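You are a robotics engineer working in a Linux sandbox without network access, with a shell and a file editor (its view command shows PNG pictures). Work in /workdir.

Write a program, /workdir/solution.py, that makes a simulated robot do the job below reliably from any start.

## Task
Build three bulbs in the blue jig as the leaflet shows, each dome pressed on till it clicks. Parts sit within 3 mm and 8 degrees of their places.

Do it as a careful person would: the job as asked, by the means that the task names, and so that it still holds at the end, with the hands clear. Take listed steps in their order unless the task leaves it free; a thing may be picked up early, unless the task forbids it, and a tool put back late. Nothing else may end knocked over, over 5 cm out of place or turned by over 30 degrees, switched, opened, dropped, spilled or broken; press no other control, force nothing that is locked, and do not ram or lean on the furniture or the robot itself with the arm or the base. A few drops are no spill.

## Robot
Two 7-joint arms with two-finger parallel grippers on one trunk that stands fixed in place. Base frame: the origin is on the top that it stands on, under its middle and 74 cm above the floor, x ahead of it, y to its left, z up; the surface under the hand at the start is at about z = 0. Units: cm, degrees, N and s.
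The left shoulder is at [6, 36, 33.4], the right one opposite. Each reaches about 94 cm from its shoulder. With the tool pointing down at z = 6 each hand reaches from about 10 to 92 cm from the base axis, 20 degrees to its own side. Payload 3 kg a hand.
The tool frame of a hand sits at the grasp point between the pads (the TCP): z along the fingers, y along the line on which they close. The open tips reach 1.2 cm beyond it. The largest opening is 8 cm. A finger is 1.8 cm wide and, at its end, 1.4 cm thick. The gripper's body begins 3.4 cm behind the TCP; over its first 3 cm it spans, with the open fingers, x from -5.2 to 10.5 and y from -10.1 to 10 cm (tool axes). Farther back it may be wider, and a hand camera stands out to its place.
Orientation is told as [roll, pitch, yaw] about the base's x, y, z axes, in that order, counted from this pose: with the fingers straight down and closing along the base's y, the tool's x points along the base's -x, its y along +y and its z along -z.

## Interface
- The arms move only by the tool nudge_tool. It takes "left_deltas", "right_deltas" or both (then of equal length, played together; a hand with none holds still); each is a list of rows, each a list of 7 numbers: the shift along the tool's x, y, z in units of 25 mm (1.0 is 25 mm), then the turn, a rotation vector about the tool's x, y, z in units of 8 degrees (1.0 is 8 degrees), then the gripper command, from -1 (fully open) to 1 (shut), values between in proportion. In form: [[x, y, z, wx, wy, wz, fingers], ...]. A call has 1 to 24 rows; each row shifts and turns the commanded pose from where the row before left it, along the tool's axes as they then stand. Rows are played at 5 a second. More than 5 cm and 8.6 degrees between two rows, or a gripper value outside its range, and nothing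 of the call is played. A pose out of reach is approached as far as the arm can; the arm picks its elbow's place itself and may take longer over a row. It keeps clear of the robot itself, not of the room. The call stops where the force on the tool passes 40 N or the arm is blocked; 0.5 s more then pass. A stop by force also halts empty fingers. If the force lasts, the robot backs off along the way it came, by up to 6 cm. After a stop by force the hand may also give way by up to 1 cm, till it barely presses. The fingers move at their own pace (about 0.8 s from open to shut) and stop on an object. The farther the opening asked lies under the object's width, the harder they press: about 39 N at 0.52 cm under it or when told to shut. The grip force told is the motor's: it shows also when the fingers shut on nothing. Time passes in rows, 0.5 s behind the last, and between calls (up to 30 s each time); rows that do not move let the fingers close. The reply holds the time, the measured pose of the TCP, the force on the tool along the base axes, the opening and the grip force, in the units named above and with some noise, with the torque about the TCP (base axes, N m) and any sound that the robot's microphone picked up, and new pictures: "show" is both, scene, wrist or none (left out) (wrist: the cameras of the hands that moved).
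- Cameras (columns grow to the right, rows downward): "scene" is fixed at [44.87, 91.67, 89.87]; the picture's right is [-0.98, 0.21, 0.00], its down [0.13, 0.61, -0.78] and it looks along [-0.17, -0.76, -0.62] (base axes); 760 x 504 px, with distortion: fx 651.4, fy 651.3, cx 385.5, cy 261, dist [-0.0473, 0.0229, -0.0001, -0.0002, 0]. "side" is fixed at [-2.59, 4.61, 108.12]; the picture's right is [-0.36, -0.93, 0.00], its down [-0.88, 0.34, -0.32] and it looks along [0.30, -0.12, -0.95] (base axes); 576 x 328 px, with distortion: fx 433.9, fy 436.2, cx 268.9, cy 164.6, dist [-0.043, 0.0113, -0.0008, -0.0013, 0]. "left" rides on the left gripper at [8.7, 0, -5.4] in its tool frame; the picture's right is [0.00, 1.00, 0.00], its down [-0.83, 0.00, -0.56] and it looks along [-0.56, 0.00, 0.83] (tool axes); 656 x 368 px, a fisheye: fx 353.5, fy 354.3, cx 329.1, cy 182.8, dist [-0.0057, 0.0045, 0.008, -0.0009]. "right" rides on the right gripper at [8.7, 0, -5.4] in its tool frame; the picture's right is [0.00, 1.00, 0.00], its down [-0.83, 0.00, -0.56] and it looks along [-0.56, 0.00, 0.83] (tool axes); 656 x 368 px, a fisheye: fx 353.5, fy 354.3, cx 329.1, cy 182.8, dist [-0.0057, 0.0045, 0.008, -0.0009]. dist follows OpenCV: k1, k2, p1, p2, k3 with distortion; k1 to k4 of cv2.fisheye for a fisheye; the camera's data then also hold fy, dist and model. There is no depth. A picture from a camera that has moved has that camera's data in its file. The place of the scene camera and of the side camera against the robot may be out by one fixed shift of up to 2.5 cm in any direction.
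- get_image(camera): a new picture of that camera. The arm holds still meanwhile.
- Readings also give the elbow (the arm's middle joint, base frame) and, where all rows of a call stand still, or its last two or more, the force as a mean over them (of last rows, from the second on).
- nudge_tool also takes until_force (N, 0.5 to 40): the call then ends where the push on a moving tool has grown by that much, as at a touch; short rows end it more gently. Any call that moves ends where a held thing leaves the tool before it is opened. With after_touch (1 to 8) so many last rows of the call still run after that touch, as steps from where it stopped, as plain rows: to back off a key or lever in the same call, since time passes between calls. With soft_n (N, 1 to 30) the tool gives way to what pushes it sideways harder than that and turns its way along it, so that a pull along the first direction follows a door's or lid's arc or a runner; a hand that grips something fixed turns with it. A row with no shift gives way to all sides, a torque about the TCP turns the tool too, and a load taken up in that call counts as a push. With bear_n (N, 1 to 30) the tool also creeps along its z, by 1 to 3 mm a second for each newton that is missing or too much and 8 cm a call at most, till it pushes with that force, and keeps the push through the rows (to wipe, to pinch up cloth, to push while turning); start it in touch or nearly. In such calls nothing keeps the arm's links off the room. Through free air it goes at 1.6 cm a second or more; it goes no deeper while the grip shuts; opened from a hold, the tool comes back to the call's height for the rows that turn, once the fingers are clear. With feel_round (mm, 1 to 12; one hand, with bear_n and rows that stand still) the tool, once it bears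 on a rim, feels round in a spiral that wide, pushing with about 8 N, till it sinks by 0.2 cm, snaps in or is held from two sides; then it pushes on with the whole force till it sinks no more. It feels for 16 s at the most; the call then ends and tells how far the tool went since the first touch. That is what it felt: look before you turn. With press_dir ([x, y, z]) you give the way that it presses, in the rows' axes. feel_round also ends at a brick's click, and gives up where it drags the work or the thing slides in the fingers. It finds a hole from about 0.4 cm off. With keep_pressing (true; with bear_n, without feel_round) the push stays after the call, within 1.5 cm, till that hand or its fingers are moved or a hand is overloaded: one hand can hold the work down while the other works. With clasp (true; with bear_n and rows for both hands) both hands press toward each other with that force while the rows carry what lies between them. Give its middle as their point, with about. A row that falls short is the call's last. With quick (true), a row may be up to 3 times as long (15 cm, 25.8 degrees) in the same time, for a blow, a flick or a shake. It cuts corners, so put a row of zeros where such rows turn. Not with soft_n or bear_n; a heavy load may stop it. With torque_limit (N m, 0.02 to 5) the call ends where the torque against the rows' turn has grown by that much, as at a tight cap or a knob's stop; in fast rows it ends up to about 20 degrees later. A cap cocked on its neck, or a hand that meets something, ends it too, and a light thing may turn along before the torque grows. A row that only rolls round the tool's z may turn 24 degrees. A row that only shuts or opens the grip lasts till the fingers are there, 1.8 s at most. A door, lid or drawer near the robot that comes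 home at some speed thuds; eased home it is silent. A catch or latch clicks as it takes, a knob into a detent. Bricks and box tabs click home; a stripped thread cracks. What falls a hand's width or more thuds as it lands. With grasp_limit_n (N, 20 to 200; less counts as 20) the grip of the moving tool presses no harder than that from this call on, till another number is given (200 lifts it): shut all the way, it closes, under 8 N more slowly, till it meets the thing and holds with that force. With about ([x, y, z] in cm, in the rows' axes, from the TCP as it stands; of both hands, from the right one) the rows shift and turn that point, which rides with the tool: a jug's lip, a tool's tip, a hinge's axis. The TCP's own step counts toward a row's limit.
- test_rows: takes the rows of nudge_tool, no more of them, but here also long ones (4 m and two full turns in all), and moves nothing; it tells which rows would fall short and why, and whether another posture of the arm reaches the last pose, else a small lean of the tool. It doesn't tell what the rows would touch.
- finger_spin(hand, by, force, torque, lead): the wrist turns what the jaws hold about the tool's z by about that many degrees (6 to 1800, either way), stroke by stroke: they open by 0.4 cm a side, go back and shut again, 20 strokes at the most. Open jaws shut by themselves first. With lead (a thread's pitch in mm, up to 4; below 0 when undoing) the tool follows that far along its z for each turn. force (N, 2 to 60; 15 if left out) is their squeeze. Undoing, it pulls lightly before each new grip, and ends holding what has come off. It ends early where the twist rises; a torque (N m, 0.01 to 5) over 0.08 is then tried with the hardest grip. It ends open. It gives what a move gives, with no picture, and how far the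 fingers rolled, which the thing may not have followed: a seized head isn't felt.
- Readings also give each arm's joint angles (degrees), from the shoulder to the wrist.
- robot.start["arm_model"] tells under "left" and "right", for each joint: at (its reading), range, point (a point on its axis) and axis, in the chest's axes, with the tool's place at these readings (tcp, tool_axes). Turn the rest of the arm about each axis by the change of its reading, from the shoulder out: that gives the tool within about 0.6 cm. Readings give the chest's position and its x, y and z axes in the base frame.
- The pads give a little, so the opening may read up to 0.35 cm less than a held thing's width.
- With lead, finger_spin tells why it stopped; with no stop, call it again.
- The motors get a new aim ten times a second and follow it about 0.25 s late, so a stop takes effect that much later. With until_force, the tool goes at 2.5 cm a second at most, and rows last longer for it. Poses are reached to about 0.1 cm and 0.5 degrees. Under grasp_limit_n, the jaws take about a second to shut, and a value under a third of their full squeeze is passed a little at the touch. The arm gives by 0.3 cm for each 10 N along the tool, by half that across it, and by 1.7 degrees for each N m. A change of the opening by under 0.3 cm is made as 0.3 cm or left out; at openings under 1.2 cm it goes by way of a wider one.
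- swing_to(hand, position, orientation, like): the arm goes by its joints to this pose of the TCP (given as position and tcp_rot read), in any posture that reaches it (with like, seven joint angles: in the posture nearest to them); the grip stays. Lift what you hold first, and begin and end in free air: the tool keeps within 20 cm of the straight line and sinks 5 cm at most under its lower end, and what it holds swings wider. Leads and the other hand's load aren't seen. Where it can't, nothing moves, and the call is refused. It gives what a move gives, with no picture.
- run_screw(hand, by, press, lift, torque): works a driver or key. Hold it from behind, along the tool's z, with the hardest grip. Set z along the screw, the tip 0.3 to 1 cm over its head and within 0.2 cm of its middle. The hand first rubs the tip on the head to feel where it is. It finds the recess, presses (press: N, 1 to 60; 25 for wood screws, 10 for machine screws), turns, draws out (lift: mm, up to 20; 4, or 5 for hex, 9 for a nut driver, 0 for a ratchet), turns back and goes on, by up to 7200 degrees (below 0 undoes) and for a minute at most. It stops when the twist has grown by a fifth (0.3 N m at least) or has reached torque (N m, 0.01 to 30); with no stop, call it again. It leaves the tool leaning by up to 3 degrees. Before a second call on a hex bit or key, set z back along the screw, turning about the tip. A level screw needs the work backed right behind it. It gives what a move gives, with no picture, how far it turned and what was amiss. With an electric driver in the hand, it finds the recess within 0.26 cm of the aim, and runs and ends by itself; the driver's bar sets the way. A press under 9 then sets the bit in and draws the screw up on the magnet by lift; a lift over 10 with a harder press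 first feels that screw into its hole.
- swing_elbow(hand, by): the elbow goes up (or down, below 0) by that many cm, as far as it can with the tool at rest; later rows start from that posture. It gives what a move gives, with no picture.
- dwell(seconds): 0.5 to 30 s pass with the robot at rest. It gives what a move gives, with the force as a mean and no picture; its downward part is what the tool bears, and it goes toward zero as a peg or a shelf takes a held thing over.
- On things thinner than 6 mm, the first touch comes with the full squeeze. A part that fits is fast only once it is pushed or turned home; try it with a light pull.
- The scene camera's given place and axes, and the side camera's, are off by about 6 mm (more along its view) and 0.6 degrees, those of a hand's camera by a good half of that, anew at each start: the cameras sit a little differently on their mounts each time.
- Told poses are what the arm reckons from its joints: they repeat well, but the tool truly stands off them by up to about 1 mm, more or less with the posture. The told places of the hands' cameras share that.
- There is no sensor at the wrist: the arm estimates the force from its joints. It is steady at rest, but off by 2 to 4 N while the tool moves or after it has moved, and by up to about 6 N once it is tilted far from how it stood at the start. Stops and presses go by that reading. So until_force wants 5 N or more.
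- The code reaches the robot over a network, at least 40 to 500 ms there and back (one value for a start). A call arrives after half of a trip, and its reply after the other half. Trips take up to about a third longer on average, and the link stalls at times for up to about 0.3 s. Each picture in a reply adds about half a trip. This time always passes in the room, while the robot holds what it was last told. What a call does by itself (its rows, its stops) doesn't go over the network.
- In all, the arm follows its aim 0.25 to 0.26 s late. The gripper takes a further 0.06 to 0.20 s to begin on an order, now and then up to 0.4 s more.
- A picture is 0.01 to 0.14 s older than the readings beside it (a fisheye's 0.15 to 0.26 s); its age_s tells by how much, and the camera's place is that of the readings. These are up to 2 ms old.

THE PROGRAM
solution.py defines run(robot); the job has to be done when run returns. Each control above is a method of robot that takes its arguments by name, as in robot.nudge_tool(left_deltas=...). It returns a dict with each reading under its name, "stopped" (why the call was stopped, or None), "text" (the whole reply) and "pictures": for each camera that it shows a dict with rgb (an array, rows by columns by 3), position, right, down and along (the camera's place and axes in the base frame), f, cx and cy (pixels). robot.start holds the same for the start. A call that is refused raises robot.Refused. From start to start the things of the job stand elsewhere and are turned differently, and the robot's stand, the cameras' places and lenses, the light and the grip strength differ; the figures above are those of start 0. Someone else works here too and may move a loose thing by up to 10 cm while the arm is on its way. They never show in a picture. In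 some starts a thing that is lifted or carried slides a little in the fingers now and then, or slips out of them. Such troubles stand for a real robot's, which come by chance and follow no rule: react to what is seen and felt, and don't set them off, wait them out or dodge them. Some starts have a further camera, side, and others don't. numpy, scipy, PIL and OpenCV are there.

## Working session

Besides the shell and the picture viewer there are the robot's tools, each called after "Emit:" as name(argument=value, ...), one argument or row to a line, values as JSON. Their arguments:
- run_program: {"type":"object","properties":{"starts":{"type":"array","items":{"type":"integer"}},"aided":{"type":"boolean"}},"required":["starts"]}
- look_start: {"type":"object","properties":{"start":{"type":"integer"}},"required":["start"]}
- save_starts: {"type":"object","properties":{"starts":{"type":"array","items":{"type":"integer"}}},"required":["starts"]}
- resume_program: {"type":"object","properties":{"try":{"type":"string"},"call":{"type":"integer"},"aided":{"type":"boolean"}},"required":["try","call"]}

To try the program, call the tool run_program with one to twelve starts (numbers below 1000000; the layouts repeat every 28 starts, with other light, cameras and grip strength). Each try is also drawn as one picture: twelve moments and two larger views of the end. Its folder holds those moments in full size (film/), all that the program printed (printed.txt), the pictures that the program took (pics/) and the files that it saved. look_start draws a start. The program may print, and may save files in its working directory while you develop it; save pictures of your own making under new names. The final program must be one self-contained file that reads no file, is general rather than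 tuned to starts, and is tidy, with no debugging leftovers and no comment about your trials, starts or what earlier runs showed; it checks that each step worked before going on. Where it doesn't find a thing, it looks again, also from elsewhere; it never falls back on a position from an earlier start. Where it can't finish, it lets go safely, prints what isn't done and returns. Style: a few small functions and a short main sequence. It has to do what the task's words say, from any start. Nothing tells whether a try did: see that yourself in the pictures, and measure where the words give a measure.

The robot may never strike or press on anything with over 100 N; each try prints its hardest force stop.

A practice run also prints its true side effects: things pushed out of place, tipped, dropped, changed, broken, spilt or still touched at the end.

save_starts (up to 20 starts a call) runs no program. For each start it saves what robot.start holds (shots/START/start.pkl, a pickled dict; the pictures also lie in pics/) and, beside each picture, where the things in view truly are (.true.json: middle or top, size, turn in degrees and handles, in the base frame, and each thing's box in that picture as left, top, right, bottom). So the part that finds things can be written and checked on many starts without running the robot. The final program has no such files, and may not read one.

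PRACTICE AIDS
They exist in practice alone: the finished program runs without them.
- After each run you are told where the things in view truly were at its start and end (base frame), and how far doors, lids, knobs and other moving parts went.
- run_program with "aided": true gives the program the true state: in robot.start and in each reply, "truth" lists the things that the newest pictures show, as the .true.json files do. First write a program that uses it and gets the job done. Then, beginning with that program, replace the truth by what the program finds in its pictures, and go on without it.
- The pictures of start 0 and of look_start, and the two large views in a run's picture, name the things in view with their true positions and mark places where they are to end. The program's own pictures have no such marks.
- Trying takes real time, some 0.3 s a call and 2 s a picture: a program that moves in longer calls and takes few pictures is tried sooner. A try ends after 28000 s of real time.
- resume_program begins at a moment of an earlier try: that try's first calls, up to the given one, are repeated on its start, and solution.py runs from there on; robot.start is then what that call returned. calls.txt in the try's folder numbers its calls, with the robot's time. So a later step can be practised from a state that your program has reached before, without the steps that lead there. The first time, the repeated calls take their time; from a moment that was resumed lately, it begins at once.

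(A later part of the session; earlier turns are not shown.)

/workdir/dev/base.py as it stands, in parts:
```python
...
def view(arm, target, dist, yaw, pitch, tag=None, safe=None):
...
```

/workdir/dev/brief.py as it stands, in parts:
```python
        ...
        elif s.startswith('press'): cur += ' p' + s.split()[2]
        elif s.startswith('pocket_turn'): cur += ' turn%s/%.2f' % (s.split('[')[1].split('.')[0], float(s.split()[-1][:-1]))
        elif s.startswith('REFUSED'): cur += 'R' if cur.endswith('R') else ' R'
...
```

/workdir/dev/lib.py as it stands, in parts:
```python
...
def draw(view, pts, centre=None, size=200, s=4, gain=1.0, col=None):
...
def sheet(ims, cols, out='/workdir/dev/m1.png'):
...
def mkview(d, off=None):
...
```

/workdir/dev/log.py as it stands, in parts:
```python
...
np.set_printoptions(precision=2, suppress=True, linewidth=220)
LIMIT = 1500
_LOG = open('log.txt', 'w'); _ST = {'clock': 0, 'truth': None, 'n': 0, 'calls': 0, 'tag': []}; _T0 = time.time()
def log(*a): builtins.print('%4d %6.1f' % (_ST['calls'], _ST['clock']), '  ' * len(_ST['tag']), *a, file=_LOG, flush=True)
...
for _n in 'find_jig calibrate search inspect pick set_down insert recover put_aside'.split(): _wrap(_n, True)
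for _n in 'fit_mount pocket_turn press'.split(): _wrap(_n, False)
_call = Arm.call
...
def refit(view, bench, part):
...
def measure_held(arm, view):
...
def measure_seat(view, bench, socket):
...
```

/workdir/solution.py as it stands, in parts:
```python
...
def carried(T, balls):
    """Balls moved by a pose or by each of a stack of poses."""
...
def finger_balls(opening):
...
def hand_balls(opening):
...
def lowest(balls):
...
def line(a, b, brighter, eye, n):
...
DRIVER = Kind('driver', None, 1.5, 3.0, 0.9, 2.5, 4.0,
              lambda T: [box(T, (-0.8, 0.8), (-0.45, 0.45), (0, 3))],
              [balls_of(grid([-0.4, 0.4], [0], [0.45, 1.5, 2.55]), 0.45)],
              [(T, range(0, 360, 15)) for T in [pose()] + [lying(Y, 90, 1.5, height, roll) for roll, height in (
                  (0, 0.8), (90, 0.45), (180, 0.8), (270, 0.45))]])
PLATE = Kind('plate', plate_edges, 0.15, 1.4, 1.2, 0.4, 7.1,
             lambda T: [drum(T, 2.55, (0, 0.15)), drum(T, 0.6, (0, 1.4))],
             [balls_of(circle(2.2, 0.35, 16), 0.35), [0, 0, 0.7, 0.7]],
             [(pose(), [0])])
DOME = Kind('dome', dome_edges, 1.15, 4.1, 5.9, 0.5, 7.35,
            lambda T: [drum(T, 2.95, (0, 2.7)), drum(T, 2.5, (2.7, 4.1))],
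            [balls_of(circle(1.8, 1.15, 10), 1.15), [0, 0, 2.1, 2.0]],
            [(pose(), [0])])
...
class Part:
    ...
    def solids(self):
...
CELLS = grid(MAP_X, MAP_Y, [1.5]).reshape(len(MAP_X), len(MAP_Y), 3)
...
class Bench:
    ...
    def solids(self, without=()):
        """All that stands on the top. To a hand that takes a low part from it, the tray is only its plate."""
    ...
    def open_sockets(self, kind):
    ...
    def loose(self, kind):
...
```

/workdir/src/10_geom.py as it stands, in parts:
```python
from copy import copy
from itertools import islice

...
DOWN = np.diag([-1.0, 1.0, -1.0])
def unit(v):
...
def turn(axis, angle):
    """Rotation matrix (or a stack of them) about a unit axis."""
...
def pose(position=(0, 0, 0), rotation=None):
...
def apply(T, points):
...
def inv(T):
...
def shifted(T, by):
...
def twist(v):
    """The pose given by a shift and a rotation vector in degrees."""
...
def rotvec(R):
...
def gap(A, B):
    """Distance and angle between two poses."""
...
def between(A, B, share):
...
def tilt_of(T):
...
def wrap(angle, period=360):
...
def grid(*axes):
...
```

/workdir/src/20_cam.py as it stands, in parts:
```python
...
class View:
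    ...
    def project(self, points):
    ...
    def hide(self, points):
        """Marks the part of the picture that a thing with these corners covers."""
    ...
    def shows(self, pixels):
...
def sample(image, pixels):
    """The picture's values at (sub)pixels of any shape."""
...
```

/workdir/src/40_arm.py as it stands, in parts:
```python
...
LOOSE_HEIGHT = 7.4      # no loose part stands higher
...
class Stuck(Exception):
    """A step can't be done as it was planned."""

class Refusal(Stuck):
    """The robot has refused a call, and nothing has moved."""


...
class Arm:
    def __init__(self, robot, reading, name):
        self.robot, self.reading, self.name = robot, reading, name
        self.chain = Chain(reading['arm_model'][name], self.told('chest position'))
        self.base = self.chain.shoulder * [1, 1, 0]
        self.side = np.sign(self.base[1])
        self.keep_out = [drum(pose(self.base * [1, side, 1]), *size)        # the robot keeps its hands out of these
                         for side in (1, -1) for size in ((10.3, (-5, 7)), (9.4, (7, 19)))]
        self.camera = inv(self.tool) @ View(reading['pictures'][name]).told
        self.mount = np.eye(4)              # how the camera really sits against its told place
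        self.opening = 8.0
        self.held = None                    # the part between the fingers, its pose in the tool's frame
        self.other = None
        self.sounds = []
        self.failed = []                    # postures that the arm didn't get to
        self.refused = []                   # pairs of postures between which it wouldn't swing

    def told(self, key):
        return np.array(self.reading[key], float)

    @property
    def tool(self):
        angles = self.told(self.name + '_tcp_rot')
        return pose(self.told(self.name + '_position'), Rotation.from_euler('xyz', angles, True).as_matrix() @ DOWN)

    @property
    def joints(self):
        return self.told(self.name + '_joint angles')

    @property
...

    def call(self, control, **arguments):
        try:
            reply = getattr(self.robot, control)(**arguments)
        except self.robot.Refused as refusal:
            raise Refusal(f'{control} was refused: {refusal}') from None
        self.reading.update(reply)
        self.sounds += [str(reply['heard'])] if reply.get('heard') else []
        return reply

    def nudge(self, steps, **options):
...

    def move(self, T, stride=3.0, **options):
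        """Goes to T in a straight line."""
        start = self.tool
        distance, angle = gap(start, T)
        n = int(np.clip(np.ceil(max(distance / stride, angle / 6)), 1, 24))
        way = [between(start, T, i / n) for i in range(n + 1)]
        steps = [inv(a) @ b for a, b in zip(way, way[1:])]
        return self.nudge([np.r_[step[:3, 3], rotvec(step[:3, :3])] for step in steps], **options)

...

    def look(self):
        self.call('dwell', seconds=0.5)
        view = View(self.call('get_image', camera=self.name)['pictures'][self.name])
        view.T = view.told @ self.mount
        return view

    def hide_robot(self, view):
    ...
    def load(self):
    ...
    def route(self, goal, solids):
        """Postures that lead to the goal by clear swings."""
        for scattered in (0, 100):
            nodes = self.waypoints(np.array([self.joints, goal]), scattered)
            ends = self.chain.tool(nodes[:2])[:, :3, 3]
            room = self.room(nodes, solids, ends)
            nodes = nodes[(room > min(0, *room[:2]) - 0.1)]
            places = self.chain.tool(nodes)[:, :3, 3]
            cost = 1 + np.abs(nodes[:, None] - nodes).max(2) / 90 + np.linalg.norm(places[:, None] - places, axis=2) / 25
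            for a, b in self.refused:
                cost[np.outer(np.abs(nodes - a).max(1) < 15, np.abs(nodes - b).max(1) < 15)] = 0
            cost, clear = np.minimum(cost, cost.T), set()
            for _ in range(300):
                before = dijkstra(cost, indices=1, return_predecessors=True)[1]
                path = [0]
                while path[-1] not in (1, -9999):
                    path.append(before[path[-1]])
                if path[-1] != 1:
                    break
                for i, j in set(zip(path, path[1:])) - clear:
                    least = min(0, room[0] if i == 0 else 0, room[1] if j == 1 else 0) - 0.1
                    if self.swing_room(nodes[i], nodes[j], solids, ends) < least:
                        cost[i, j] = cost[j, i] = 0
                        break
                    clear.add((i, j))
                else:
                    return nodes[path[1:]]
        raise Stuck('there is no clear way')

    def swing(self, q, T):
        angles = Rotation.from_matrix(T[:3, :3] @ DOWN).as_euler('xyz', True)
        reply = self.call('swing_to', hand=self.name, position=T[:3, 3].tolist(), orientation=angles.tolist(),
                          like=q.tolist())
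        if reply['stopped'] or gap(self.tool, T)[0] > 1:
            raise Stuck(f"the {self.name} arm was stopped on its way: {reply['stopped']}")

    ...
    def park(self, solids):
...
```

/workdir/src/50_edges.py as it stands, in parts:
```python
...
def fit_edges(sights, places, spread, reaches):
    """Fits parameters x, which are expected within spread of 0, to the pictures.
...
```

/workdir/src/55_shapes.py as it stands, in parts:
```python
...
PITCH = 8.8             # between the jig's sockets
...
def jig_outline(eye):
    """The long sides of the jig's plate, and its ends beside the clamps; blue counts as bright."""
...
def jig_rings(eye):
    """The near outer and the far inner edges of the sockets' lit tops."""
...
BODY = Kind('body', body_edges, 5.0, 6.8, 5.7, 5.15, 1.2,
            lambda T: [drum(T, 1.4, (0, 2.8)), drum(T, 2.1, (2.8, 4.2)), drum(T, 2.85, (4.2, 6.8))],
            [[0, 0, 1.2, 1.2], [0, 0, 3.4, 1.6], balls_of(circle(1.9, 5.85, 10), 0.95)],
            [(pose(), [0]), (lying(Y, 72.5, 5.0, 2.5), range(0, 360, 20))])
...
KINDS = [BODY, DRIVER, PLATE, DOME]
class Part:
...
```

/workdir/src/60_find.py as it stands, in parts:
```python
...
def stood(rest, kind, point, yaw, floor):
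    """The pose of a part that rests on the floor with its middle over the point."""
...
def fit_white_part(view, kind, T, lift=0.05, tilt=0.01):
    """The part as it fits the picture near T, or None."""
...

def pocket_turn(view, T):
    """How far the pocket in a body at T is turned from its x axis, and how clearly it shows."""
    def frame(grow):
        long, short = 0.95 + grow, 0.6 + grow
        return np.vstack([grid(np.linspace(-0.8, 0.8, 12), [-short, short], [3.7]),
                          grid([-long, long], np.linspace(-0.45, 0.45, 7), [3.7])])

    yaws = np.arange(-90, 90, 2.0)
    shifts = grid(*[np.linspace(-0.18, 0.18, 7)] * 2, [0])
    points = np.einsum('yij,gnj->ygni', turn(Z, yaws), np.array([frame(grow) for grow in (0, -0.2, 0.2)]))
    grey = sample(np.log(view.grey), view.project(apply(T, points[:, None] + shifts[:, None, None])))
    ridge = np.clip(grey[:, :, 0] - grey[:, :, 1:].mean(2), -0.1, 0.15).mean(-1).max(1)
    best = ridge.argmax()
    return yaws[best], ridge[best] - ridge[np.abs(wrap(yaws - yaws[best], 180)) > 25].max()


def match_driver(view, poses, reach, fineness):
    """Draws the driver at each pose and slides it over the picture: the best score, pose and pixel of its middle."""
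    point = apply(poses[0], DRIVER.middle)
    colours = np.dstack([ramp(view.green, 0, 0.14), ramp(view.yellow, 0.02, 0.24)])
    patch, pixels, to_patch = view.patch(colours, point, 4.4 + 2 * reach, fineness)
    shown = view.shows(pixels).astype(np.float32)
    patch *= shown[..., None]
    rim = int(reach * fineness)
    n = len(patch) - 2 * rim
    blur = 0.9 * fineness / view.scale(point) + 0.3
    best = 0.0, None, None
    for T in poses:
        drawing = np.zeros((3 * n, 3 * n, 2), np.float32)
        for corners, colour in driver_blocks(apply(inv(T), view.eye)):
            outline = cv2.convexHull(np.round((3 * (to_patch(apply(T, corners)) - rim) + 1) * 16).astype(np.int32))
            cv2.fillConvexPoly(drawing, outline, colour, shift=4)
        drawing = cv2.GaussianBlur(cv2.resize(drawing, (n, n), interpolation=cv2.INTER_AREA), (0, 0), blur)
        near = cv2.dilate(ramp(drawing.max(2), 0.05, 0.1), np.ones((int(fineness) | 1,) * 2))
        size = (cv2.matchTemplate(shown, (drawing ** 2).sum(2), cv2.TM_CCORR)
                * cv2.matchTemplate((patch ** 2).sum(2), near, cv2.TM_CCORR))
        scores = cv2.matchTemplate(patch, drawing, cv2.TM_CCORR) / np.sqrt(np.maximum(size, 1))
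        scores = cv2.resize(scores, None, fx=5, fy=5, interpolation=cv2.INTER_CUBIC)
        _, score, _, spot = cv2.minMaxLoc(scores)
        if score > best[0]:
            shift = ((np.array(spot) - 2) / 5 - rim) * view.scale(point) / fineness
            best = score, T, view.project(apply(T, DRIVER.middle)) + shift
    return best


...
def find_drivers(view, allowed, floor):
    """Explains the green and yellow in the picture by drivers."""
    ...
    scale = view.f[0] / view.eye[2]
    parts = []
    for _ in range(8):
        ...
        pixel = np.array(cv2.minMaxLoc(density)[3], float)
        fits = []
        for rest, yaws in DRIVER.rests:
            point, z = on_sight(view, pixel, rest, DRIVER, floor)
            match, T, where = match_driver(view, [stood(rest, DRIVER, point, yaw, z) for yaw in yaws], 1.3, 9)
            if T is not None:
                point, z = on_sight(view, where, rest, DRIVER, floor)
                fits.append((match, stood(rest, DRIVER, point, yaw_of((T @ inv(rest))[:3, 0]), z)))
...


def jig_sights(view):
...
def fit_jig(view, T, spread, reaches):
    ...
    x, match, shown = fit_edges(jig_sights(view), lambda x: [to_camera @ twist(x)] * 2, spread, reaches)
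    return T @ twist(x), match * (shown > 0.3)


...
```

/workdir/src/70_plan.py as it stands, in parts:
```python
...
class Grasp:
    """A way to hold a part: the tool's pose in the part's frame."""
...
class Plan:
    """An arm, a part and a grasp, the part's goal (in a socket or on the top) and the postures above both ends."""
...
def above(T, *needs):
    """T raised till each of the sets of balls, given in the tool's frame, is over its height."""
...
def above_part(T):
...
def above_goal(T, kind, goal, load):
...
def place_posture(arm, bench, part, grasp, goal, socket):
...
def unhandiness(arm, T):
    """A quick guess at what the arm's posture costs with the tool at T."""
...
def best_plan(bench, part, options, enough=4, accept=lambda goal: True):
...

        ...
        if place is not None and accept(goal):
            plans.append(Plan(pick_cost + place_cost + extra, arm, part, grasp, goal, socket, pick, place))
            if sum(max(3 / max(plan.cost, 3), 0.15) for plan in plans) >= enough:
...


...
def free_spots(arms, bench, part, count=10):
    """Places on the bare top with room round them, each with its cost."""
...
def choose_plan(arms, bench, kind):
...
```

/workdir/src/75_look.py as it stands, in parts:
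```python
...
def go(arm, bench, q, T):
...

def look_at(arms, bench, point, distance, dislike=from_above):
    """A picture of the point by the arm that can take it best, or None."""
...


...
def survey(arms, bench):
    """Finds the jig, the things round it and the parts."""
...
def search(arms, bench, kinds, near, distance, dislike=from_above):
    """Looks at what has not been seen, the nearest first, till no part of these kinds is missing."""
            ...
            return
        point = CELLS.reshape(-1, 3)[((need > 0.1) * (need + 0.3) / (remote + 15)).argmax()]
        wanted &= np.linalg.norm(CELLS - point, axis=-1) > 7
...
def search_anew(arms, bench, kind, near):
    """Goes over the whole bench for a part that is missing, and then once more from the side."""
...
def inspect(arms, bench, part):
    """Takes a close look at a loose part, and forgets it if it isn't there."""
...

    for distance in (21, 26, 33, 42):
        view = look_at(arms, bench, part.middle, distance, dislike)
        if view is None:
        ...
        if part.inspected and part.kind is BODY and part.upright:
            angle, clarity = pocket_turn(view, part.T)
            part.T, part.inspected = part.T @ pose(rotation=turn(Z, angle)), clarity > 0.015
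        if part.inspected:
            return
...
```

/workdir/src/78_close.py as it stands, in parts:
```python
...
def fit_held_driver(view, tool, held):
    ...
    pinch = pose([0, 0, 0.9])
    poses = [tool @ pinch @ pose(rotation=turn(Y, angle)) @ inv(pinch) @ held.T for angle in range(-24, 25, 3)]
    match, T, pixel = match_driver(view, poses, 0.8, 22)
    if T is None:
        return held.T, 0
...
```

```bash
cd /workdir && python3 - <<'EOF'
s=open('src/60_find.py').read()
old=s[s.index("def pocket_turn"):s.index("def match_driver")]
new='''def pocket_turn(view, T):
    """How far the pocket in a body at T is turned from its x axis, or None: its walls show as straight lines."""
    yaws, across, score = np.arange(-90, 90, 1.0), np.linspace(-0.3, 0.3, 13), 0
    for quarter, (out, half) in enumerate([(0.95, 0.55), (0.6, 0.9)] * 2):
        wall = grid(out + across, np.linspace(-half, half, 17), [3.65]).reshape(len(across), -1, 3)
        points = np.einsum('yij,anj->yani', turn(Z, yaws + 90 * quarter), wall)
        profile = sample(np.log(view.grey), view.project(apply(T, points))).mean(2)
        score = score + half * (np.abs(np.diff(profile)) ** 1.5).sum(1)
    score = ndimage.gaussian_filter1d(score, 2, mode='wrap')
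    best = yaws[score.argmax()]
    return best if score[np.abs(wrap(yaws - best, 180)) > 25].max() < 0.75 * score.max() else None


'''
open('src/60_find.py','w').write(s.replace(old,new))
EOF
cat > dev/t_seat.py <<'EOF'
exec(open('/workdir/dev/lib.py').read())
KN={k.name:k for k in KINDS}
ims=[]
for f in sorted(glob.glob('/workdir/runs/01[5-9]_*/v*.pkl')):
    d = pickle.load(open(f, 'rb'))
    if not d['held'] or d['held'][0]!='body' or d['tag']!='insert': continue
    b=pickle.load(open(os.path.dirname(f)+'/bench.pkl','rb')); jig=b['jig']
    v = mkview(d); v.T = v.told @ d['mount']
    v.hide(apply(v.tool, Part(BODY,d['held'][1]).hull))
    for t in d['truth']:
        if t['name']=='bulb body' and abs(t['centre'][2]-4.6)<.2:
            p=Part(BODY,pose(np.array(t['centre'])-3.4*Z)); 
            v.hide(p.hull)
    c=apply(inv(jig), (v.tool@d['held'][1])[:3,3]); s=round(c[0]/PITCH); point=np.array([s*PITCH,0,3.1])
    to_camera = inv(v.T) @ jig
    x, match, shown = fit_edges(jig_sights(v), lambda x: [to_camera @ twist(x)] * 2, [0.3, 0.3, 0.3, 0.3, 0.3, 1], (9,5,3,2))
    true=np.array([round(jig[0, 3] - .2) + .2, round(jig[1, 3]) - s * PITCH, 3.1])
    print(d['arm'][0], s, 'm%.2f s%.2f'%(match,shown), (100*(apply(jig@twist(x),point)-true)@v.tool[:3,:3]).round(), end=' | ')
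    if shown<.3 and len(ims)<4:
        e=np.concatenate([jig_outline(apply(inv(jig),v.eye)),jig_rings(apply(inv(jig),v.eye))]); P=apply(jig@twist(x),e[:,0]); ok=v.shows(v.project(P))
        ims.append(draw(v,[P[~ok],P[ok]],centre=v.eye+v.T[:3,2],size=(656,368),s=1))
sheet(ims,2)
EOF
python3 dev/t_seat.py
```

```text
l 0 m0.84 s0.37 [-8.  7. -7.] | r -1 m0.72 s0.42 [4. 4. 3.] | l 1 m0.86 s0.30 [-14.  11.   6.] | l 1 m0.90 s0.30 [-16.  11.   7.] | l 1 m0.89 s0.28 [-16.  10.   7.] | l 1 m0.90 s0.30 [-16.   8.   4.] | l 0 m0.94 s0.95 [-8.  6.  1.] | r -1 m0.86 s0.34 [3. 5. 7.] | r -1 m0.59 s0.29 [-5. 11. 26.] | l 0 m0.93 s0.93 [-4. 10.  4.] | r -1 m0.89 s0.31 [-7.  8. 16.] | l 1 m0.76 s0.32 [ 8.  7. -3.] | l 0 m0.91 s0.52 [-10.   8.   4.] | r -1 m0.74 s0.43 [2. 4. 5.] | l 1 m0.85 s0.29 [-15.   9.   7.] | r -1 m0.93 s0.63 [-1.  0.  7.] | l 0 m0.85 s0.35 [ 11.  16. -10.] | l 0 m0.90 s0.36 [ 8. 16. -2.] | l 0 m0.90 s0.73 [-7.  9.  0.] | l -1 m0.86 s0.68 [-3.  9. -0.] | r 1 m1.00 s0.35 [ 8. -3. -3.] | r 1 m0.87 s0.44 [ 5. -9.  0.] | r -1 m0.89 s0.44 [-5. 11. 11.] | l 0 m0.70 s0.55 [-19.  -4.   3.] | l 0 m0.95 s0.92 [-7.  8.  3.] | l 0 m0.95 s0.93 [-5.  5.  4.] | r -1 m0.88 s0.33 [-4. 10. 13.] | l 1 m0.85 s0.32 [10. 10. -1.] | l 1 m0.88 s0.33 [10. 10. -6.] | r -1 m0.91 s0.41 [-2. -4. -2.] | l 1 m0.85 s0.37 [ 6.  8. -2.] | l 1 m0.92 s0.37 [ 7.  8. -4.] | l 0 m0.79 s0.37 [11.  8. -8.] | l 0 m0.83 s0.36 [ 8.  6. -3.] | 
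```

View /workdir/dev/m1.png

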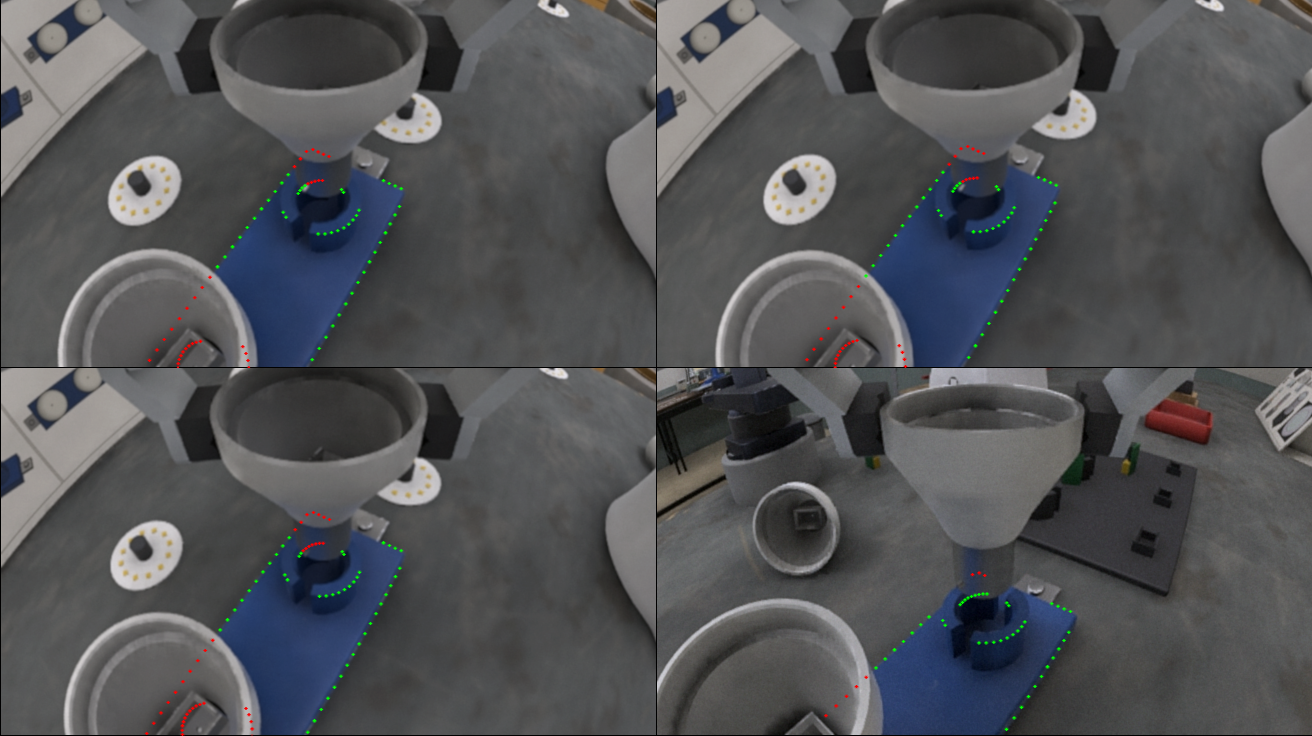

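```bash
cd /workdir && python3 - <<'EOF'
def sub(f, *pairs):
    s = open(f).read()
    for old, new in pairs:
        if isinstance(old, tuple): old = s[s.index(old[0]):s.index(old[1], s.index(old[0]))]
        assert old in s, old
        s = s.replace(old, new)
    open(f, 'w').write(s)
open('dev/sub.py','w').write('''def sub(f, *pairs):
    f = '/workdir/' + f; s = open(f).read()
    for old, new in pairs:
        if isinstance(old, tuple): old = s[s.index(old[0]):s.index(old[1], s.index(old[0])) if old[1] else None]
        assert old in s, old
        s = s.replace(old, new)
    open(f, 'w').write(s)
''')
sub('src/40_arm.py',
("        self.opening = 8.0\n", "        self.sent, self.opening = self.tool, 8.0        # what was last commanded\n"),
(("    def move(self", "    def look(self"), '''    def move(self, T, stride=1.5, **options):
        """Goes to T in a straight line. With until_force, it tells whether it has touched something."""
        distance, angle = gap(self.sent, T)
        n = int(np.clip(np.ceil(max(distance / stride, angle / 5)), 1, 24))
        way = [between(self.sent, T, i / n) for i in range(n + 1)]
        steps = [inv(a) @ b for a, b in zip(way, way[1:])]
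        reply = self.nudge([np.r_[step[:3, 3], rotvec(step[:3, :3])] for step in steps], **options)
        touched = bool(reply['stopped']) and 'until_force' in options
        short = reply['stopped'] or any('out of reach' in key for key in reply) or gap(self.tool, T)[0] > 1.2
        self.sent = self.tool if short else T
        if self.held and not self.holds:
            raise Stuck(f'the {self.held.kind.name} has slipped out of the fingers')
        if not touched and gap(self.sent, T)[0] > 0.25:
            raise Stuck(f"the {self.name} hand didn't get to its place")
        return touched

    def grip(self, opening, force=25):
        self.opening = opening
        if self.nudge([np.zeros(6)], grasp_limit_n=force)['stopped']:
            self.sent = self.tool

'''),
(("    def swing(self", "    @property\n    def parked"), '''    def swing(self, q, T, depth=0):
        """A swing that is refused is made in two halves, as the robot won't turn its wrist over at once with a load."""
        angles = Rotation.from_matrix(T[:3, :3] @ DOWN).as_euler('xyz', True)
        try:
            reply = self.call('swing_to', hand=self.name, position=T[:3, 3].tolist(), orientation=angles.tolist(),
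                              like=q.tolist())
        except Refusal:
            middle = (q + self.joints) / 2
            if depth > 4 or np.abs(q - middle).max() < 6:
                raise
            self.swing(middle, self.chain.tool(middle)[0], depth + 1)
            return self.swing(q, T, depth + 1)
        arrived = not reply['stopped'] and gap(self.tool, T)[0] < 0.5
        self.sent = T if arrived else self.tool
        if not arrived or self.held and not self.holds:
            raise Stuck(f"the {self.name} arm was stopped on its way")

    def travel(self, q, solids, T=None):
        """Swings to the posture q, which has the tool at T. Where a swing is refused, it finds another way."""
        for _ in range(5):
            way = self.route(q, solids)
            tools = self.chain.tool(way)
            tools[-1] = tools[-1] if T is None else T
            try:
                for posture, tool in zip(way, tools):
                    self.swing(posture, tool)
                return
            except Refusal:
                self.refused.append((self.joints, posture))
                if np.abs(self.joints - q).max() < 15:
                    break
        self.failed.append(q)
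        raise Stuck(f'the {self.name} arm finds no way')

'''),
("        raise Stuck('there is no clear way')", "        self.failed.append(goal)\n        raise Stuck('there is no clear way')"),
("            cost, clear = np.minimum(cost, cost.T), set()\n", "            cost, clear = np.minimum(cost, cost.T), set()\n"),
("cost[np.outer(np.abs(nodes - a).max(1) < 15, np.abs(nodes - b).max(1) < 15)] = 0",
 "cost[np.outer(np.abs(nodes - a).max(1) < 10, np.abs(nodes - b).max(1) < 10)] = 0"),
)
sub('src/60_find.py', ("match * (shown > 0.3)", "match * (shown > 0.15)"))
sub('src/70_plan.py', ("plans.append(Plan(pick_cost + place_cost + extra, arm, part, grasp, goal, socket, pick, place))",
 "cost = pick_cost + place_cost + extra + np.abs(pick - place)[2:6].max() / 100\n            plans.append(Plan(cost, arm, part, grasp, goal, socket, pick, place))"))
sub('src/75_look.py', ("    for distance in (21, 26, 33, 42):\n", "    for distance in (16, 21, 26, 33, 42)[part.kind is not BODY or not part.upright:]:\n"),
("""            angle, clarity = pocket_turn(view, part.T)
            part.T, part.inspected = part.T @ pose(rotation=turn(Z, angle)), clarity > 0.015
""", """            angle = pocket_turn(view, part.T)
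            part.T, part.inspected = part.T @ pose(rotation=turn(Z, angle or 0)), angle is not None
"""))
sub('src/78_close.py', ("[0.3, 0.3, 0.3, 0.3, 0.3, 1]", "[0.3, 0.3, 0.15, 0.3, 0.3, 1]"),
("""    poses = [tool @ pinch @ pose(rotation=turn(Y, angle)) @ inv(pinch) @ held.T for angle in range(-24, 25, 3)]
    match, T, pixel = match_driver(view, poses, 0.8, 22)
""", """    fits = []
    for angle in range(-24, 25, 3):
        match, T, pixel = match_driver(view, [tool @ pinch @ pose(rotation=turn(Y, angle)) @ inv(pinch) @ held.T], 0.8, 22)
        fits.append((match - 0.01 * (angle != 0) - 0.001 * abs(angle), T, pixel))
    match, T, pixel = max(fits, key=lambda fit: fit[0])
"""))
EOF
cat > src/80_act.py <<'EOF'
# ---------------------------------------------------------------- handling the parts

# For each kind: how far above its seat it meets the socket's edge, where the lowering ends, how far above
# its seat it may stop and still be in, and how far the fingers open to let it go.
FITS = {BODY: (1.9, -0.5, 0.6, 7.2), DRIVER: (0.9, 0.3, 0.55, 1.25),
        PLATE: (0.9, -0.4, 0.4, 1.7), DOME: (0.65, -0.4, 0.4, 7.2)}
FEELING = np.array([(0, 0), (0, 0), (0.2, 0), (-0.2, 0), (0, 0.18), (0, -0.18), (0.4, 0), (-0.4, 0)])
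LEDGE = 7.15        # inside a seated body, the fingers have room to open only above this height


def at_height(T, z):
    return shifted(T, (z - T[2, 3]) * Z)


def approach(arm, T):
    """Goes level till it is over T, and then down to it. Whether something has stopped it."""
    arm.move(at_height(T, arm.sent[2, 3]))
    return arm.move(T, 1.0, until_force=8)


def feel(arm, T, force=6):
    """Goes slowly down to T, or till it touches. Whether it has touched."""
    return arm.move(T, 0.3, until_force=force)


def lift(arm, height):
    arm.move(at_height(arm.sent, height))


def let_go(arm, opening):
    arm.held = None
    arm.grip(opening)


def take(arm, part, grasp):
    """From right above the part: goes down and grips it."""
    if approach(arm, part.T @ grasp.tool):
        raise Stuck(f'something is in the way to the {part.kind.name}')
    arm.grip(0)
    if not 0.8 * part.kind.width - 0.1 < arm.width < max(grasp.width, part.kind.width) + 0.3:
        raise Stuck(f'the fingers have missed the {part.kind.name}')
    arm.held = Part(part.kind, inv(arm.tool) @ part.T)


def pick(bench, plan):
    arm, part = plan.arm, plan.part
    top = above_part(part.T @ plan.grasp.tool)
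    part.inspected = False
    part.missed.append((arm, top))
    arm.grip(plan.grasp.opening)
    go(arm, bench, plan.pick, top)
    view = arm.look()
    arm.hide_robot(view)
    if not refit(view, bench, part):
        raise Stuck(f"the {part.kind.name} isn't where it was")
    take(arm, part, plan.grasp)
    part.missed.clear()
    bench.parts.remove(part)
    lift(arm, top[2, 3])


def carry(bench, plan):
    T = above_goal(plan.goal @ plan.grasp.tool, plan.part.kind, plan.goal, plan.grasp.load)
    plan.arm.travel(plan.place, bench.solids(), T)


def set_down(bench, plan):
    arm, part, height = plan.arm, plan.part, plan.arm.sent[2, 3]
    measure_held(arm, arm.look())
    T = plan.goal @ inv(arm.held.T)
    if part.kind is DRIVER or lowest(carried(T, hand_balls(arm.width))) < 0.2:
        T = plan.goal @ plan.grasp.tool
    if not approach(arm, shifted(T, 1.5 * Z)):
        feel(arm, shifted(T, -0.7 * Z))
    part.T, part.moved, part.inspected, part.distance = plan.goal, True, False, np.inf
    bench.parts.append(part)
    let_go(arm, plan.grasp.opening)
    lift(arm, height)


def aim(bench, plan):
    """The tool's pose with the part in its seat, from a picture that shows both."""
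    arm = plan.arm
    view = arm.look()
    measure_held(arm, view)
    if gap(inv(arm.held.T), plan.grasp.tool)[1] > 14:
        raise Stuck(f'the {arm.held.kind.name} has turned in the fingers')
    arm.hide_robot(view)
    view.hide(apply(arm.tool, arm.held.hull))
    return shifted(plan.goal, measure_seat(view, bench, plan.socket)) @ inv(arm.held.T)


def lower_in(bench, plan):
    """Lowers the part into its socket. Where it stops on the edge, it looks again and tries a little aside."""
    arm, height = plan.arm, plan.arm.sent[2, 3]
    edge_height, end, allowed, _ = FITS[plan.part.kind]
    for aside in FEELING:
        T = aim(bench, plan)
        T = shifted(T, aside @ unit(T[:3, :2].T * [1, 1, 0]))
        if not approach(arm, shifted(T, (edge_height + 0.7) * Z)):
            feel(arm, shifted(T, end * Z))
        if arm.tool[2, 3] - T[2, 3] < allowed:
            return T
        lift(arm, height)
    raise Stuck(f"the {plan.part.kind.name} doesn't go in")


def press(arm, top, forces):
    """Presses on a seated part with shut fingers, harder till it clicks. How far it stands above the point top."""
    R = arm.sent[:3, :3]
    T = pose(top - R @ [0.9 * np.clip(-R[2, 0] * 10, -1, 1), 0, 1.2], R)
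    lift(arm, T[2, 3] + 0.7)
    arm.grip(0)
    if arm.width > 0.3:
        return 0.9
    arm.move(shifted(T, 0.7 * Z), until_force=8)
    for force in forces:
        touched = feel(arm, shifted(T, -(0.3 + force / 25) * Z), force)
        if arm.heard('snap'):
            break
    return arm.tool[2, 3] - T[2, 3] if touched else -1.0


def check_body(bench, plan):
    """Looks into the seated body. Whether its pins lie along the jig."""
    def dislike(swivel, tilt, R):
        return abs(swivel) / 120 + tilt / 5

    for distance in (16, 22, 30):
        view = look_at([plan.arm], bench, apply(plan.goal, 4 * Z), distance, dislike)
        body = view and fit_white_part(view, BODY, plan.goal, 0.2)
        angle = body and pocket_turn(view, body.T)
        if angle is not None and np.linalg.norm(body.middle - plan.part.middle) < 0.6:
            plan.part.T = plan.part.T @ pose(rotation=turn(Z, angle))
            return abs(angle) < 5
    bench.bulbs[plan.socket].pop()
    raise Stuck("the body isn't in its socket")


def insert(bench, plan):
    """Puts the held part in its place and checks that it sits there. If it doesn't, it is taken and put in again."""
    arm, part, kind = plan.arm, plan.part, plan.part.kind
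    height, bulb = arm.sent[2, 3], bench.bulbs[plan.socket]
    arm.sounds.clear()
    for _ in range(3):
        T = lower_in(bench, plan)
        seat = at_height(T @ arm.held.T, kind.seat)
        if kind is DRIVER:
            arm.move(above(T, (finger_balls(0), LEDGE)))
        let_go(arm, FITS[kind][3])
        part.T = bench.seat(kind, plan.socket)
        bulb.append(part)
        if kind is BODY:
            lift(arm, height)
            if check_body(bench, plan):
                return
            seat = seat @ inv(bench.jig) @ pose(bench.jig[:3, 3], part.T[:3, :3])
            carry(bench, plan)
        else:
            proud = press(arm, apply(seat, kind.height * Z), (20, 30, 37) if kind is DOME else (6,))
            arm.grip(1.25 * (arm.width > 0.3))
            lift(arm, height)
            if arm.heard('snap') if kind is DOME else abs(proud) < 0.25:
                return
            seat = shifted(seat, max(proud, 0) * Z)
        arm.grip(plan.grasp.opening if kind.width > 2 else 1.9)
        bulb.pop()
        part.T = seat
        take(arm, part, plan.grasp)
        lift(arm, height)
    raise Stuck(f"the {kind.name} doesn't sit right")
EOF
cat > src/90_main.py <<'EOF'
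# ---------------------------------------------------------------- the job

def rise(arm):
    """Takes the hand and its load straight up, clear of all parts."""
    top = above(arm.sent, (np.vstack([hand_balls(8), arm.load]), LOOSE_HEIGHT + 2))
    if top[2, 3] > arm.sent[2, 3]:
        with suppress(Stuck):
            arm.move(top)


def put_aside(arm, bench):
    """Stands what the hand holds on a free spot."""
    part, grasp = Part(arm.held.kind, arm.tool @ arm.held.T), Grasp(arm.held.kind, inv(arm.held.T), 2.1)
    goals = [(stood(rest, part.kind, spot, angle, 0), cost + 10 * (tilt_of(rest) > 20))
             for spot, cost in free_spots([arm, arm.other], bench, part)
             for rest, _ in part.kind.rests for angle in range(0, 360, 30)]
    for goal, _ in sorted(goals, key=lambda goal: goal[1] + unhandiness(arm, goal[0] @ grasp.tool)):
        q, cost = place_posture(arm, bench, part, grasp, goal, None)
        if q is not None:
            plan = Plan(cost, arm, part, grasp, goal, None, None, q)
            carry(bench, plan)
            return set_down(bench, plan)
    raise Stuck(f'there is no place for the {part.kind.name}')


def free_hands(arms, bench):
    """Gets both hands empty and up in the free."""
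    for arm in arms:
        if not arm.holds:
            let_go(arm, min(arm.width + 0.45, 8) if arm.width > arm.opening + 0.3 else arm.opening)
        rise(arm)
        if arm.holds:
            put_aside(arm, bench)


def advance(arms, bench, kind):
    """Takes the next step toward a part of this kind in each socket."""
    if not bench.loose(kind):
        search_anew(arms, bench, kind, bench.jig[:3, 3])
    plan = choose_plan(arms, bench, kind)
    if plan is None:
        raise Impasse(f'no {kind.name} can be brought into the jig')
    if not plan.part.inspected:
        return inspect(arms, bench, plan.part)
    pick(bench, plan)
    carry(bench, plan)
    (set_down if plan.socket is None else insert)(bench, plan)


def recover(arms, bench):
    """After a step has failed: frees the hands and looks for what may have got lost."""
    where = min((arm.tool[:3, 3] for arm in arms if not arm.parked), key=lambda p: p[2], default=bench.jig[:3, 3])
    free_hands(arms, bench)
    bench.seen[:] = False
    search(arms, bench, KINDS, where, 36)


def fit_all(arms, bench, kind):
    failed = False
    for _ in range(50):
        try:
            if failed:
                recover(arms, bench)
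            if not bench.open_sockets(kind):
                return
            advance(arms, bench, kind)
            failed = False
        except Stuck:
            failed = True
    raise Impasse(f'a {kind.name} could not be fitted')


def withdraw(arms, bench):
    for _ in range(3):
        with suppress(Stuck):
            free_hands(arms, bench)
            for arm in arms:
                arm.park(bench.solids())
            return


def run(robot):
    reading, bench = dict(robot.start), Bench()
    arms = left, right = Arm(robot, reading, 'left'), Arm(robot, reading, 'right')
    left.other, right.other = right, left
    try:
        for arm in arms:
            lift(arm, max(arm.sent[2, 3], 36))
        withdraw(arms, bench)
        survey(arms, bench)
        for kind in KINDS:
            fit_all(arms, bench, kind)
    except (Stuck, Impasse) as trouble:
        print('Not finished:', trouble, [len(bulb) for bulb in bench.bulbs])
    withdraw(arms, bench)
EOF
python3 - <<'EOF'
exec(open('/workdir/dev/sub.py').read())
sub('src/10_geom.py', ("from copy import copy\n", "from contextlib import suppress\nfrom copy import copy\n"))
sub('src/40_arm.py', ("class Refusal(", 'class Impasse(Exception):\n    """The job can\'t go on."""\n\n\nclass Refusal('),
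("    def call(self", "    def heard(self, sound):\n        return any(sound in heard for heard in self.sounds)\n\n    def call(self"))
sub('src/75_look.py', ("        point = CELLS.reshape", "        point = CELLS.reshape"), ("def look_at(arms", "def look_at(arms"))
sub('src/80_act.py', ("            seat = seat @ inv(bench.jig) @ pose(bench.jig[:3, 3], part.T[:3, :3])\n", "            seat = seat @ pose(rotation=bench.jig[:3, :3].T @ part.T[:3, :3])\n"))
sub('dev/log.py', ("'fit_mount pocket_turn press'", "'fit_mount pocket_turn press'"), ("LIMIT = 1500", "LIMIT = 1800"))
sub('dev/brief.py', ("cur += ' turn%s/%.2f' % (s.split('[')[1].split('.')[0], float(s.split()[-1][:-1]))", "cur += ' t' + s.split()[2].split('.')[0]"))
EOF
./mk.sh dev/log.py && python3 -c "import solution" && python3 -m pyflakes solution.py 2>/dev/null | head; grep -n "settle\|touch_down" src/*.py
```

```text
(no output)
```

```bash
cd /workdir && ls && wc -l src/*.py
```

```text
calls.pkl
dev
log.txt
mk.sh
pics
runs
shots
solution.py
src
start0
trace.txt
   91 src/10_geom.py
   97 src/20_cam.py
   91 src/30_kin.py
   87 src/35_solids.py
  280 src/40_arm.py
  111 src/50_edges.py
  129 src/55_shapes.py
  239 src/60_find.py
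  132 src/65_bench.py
  206 src/70_plan.py
  120 src/75_look.py
   74 src/78_close.py
  171 src/80_act.py
   95 src/90_main.py
 1923 total
```

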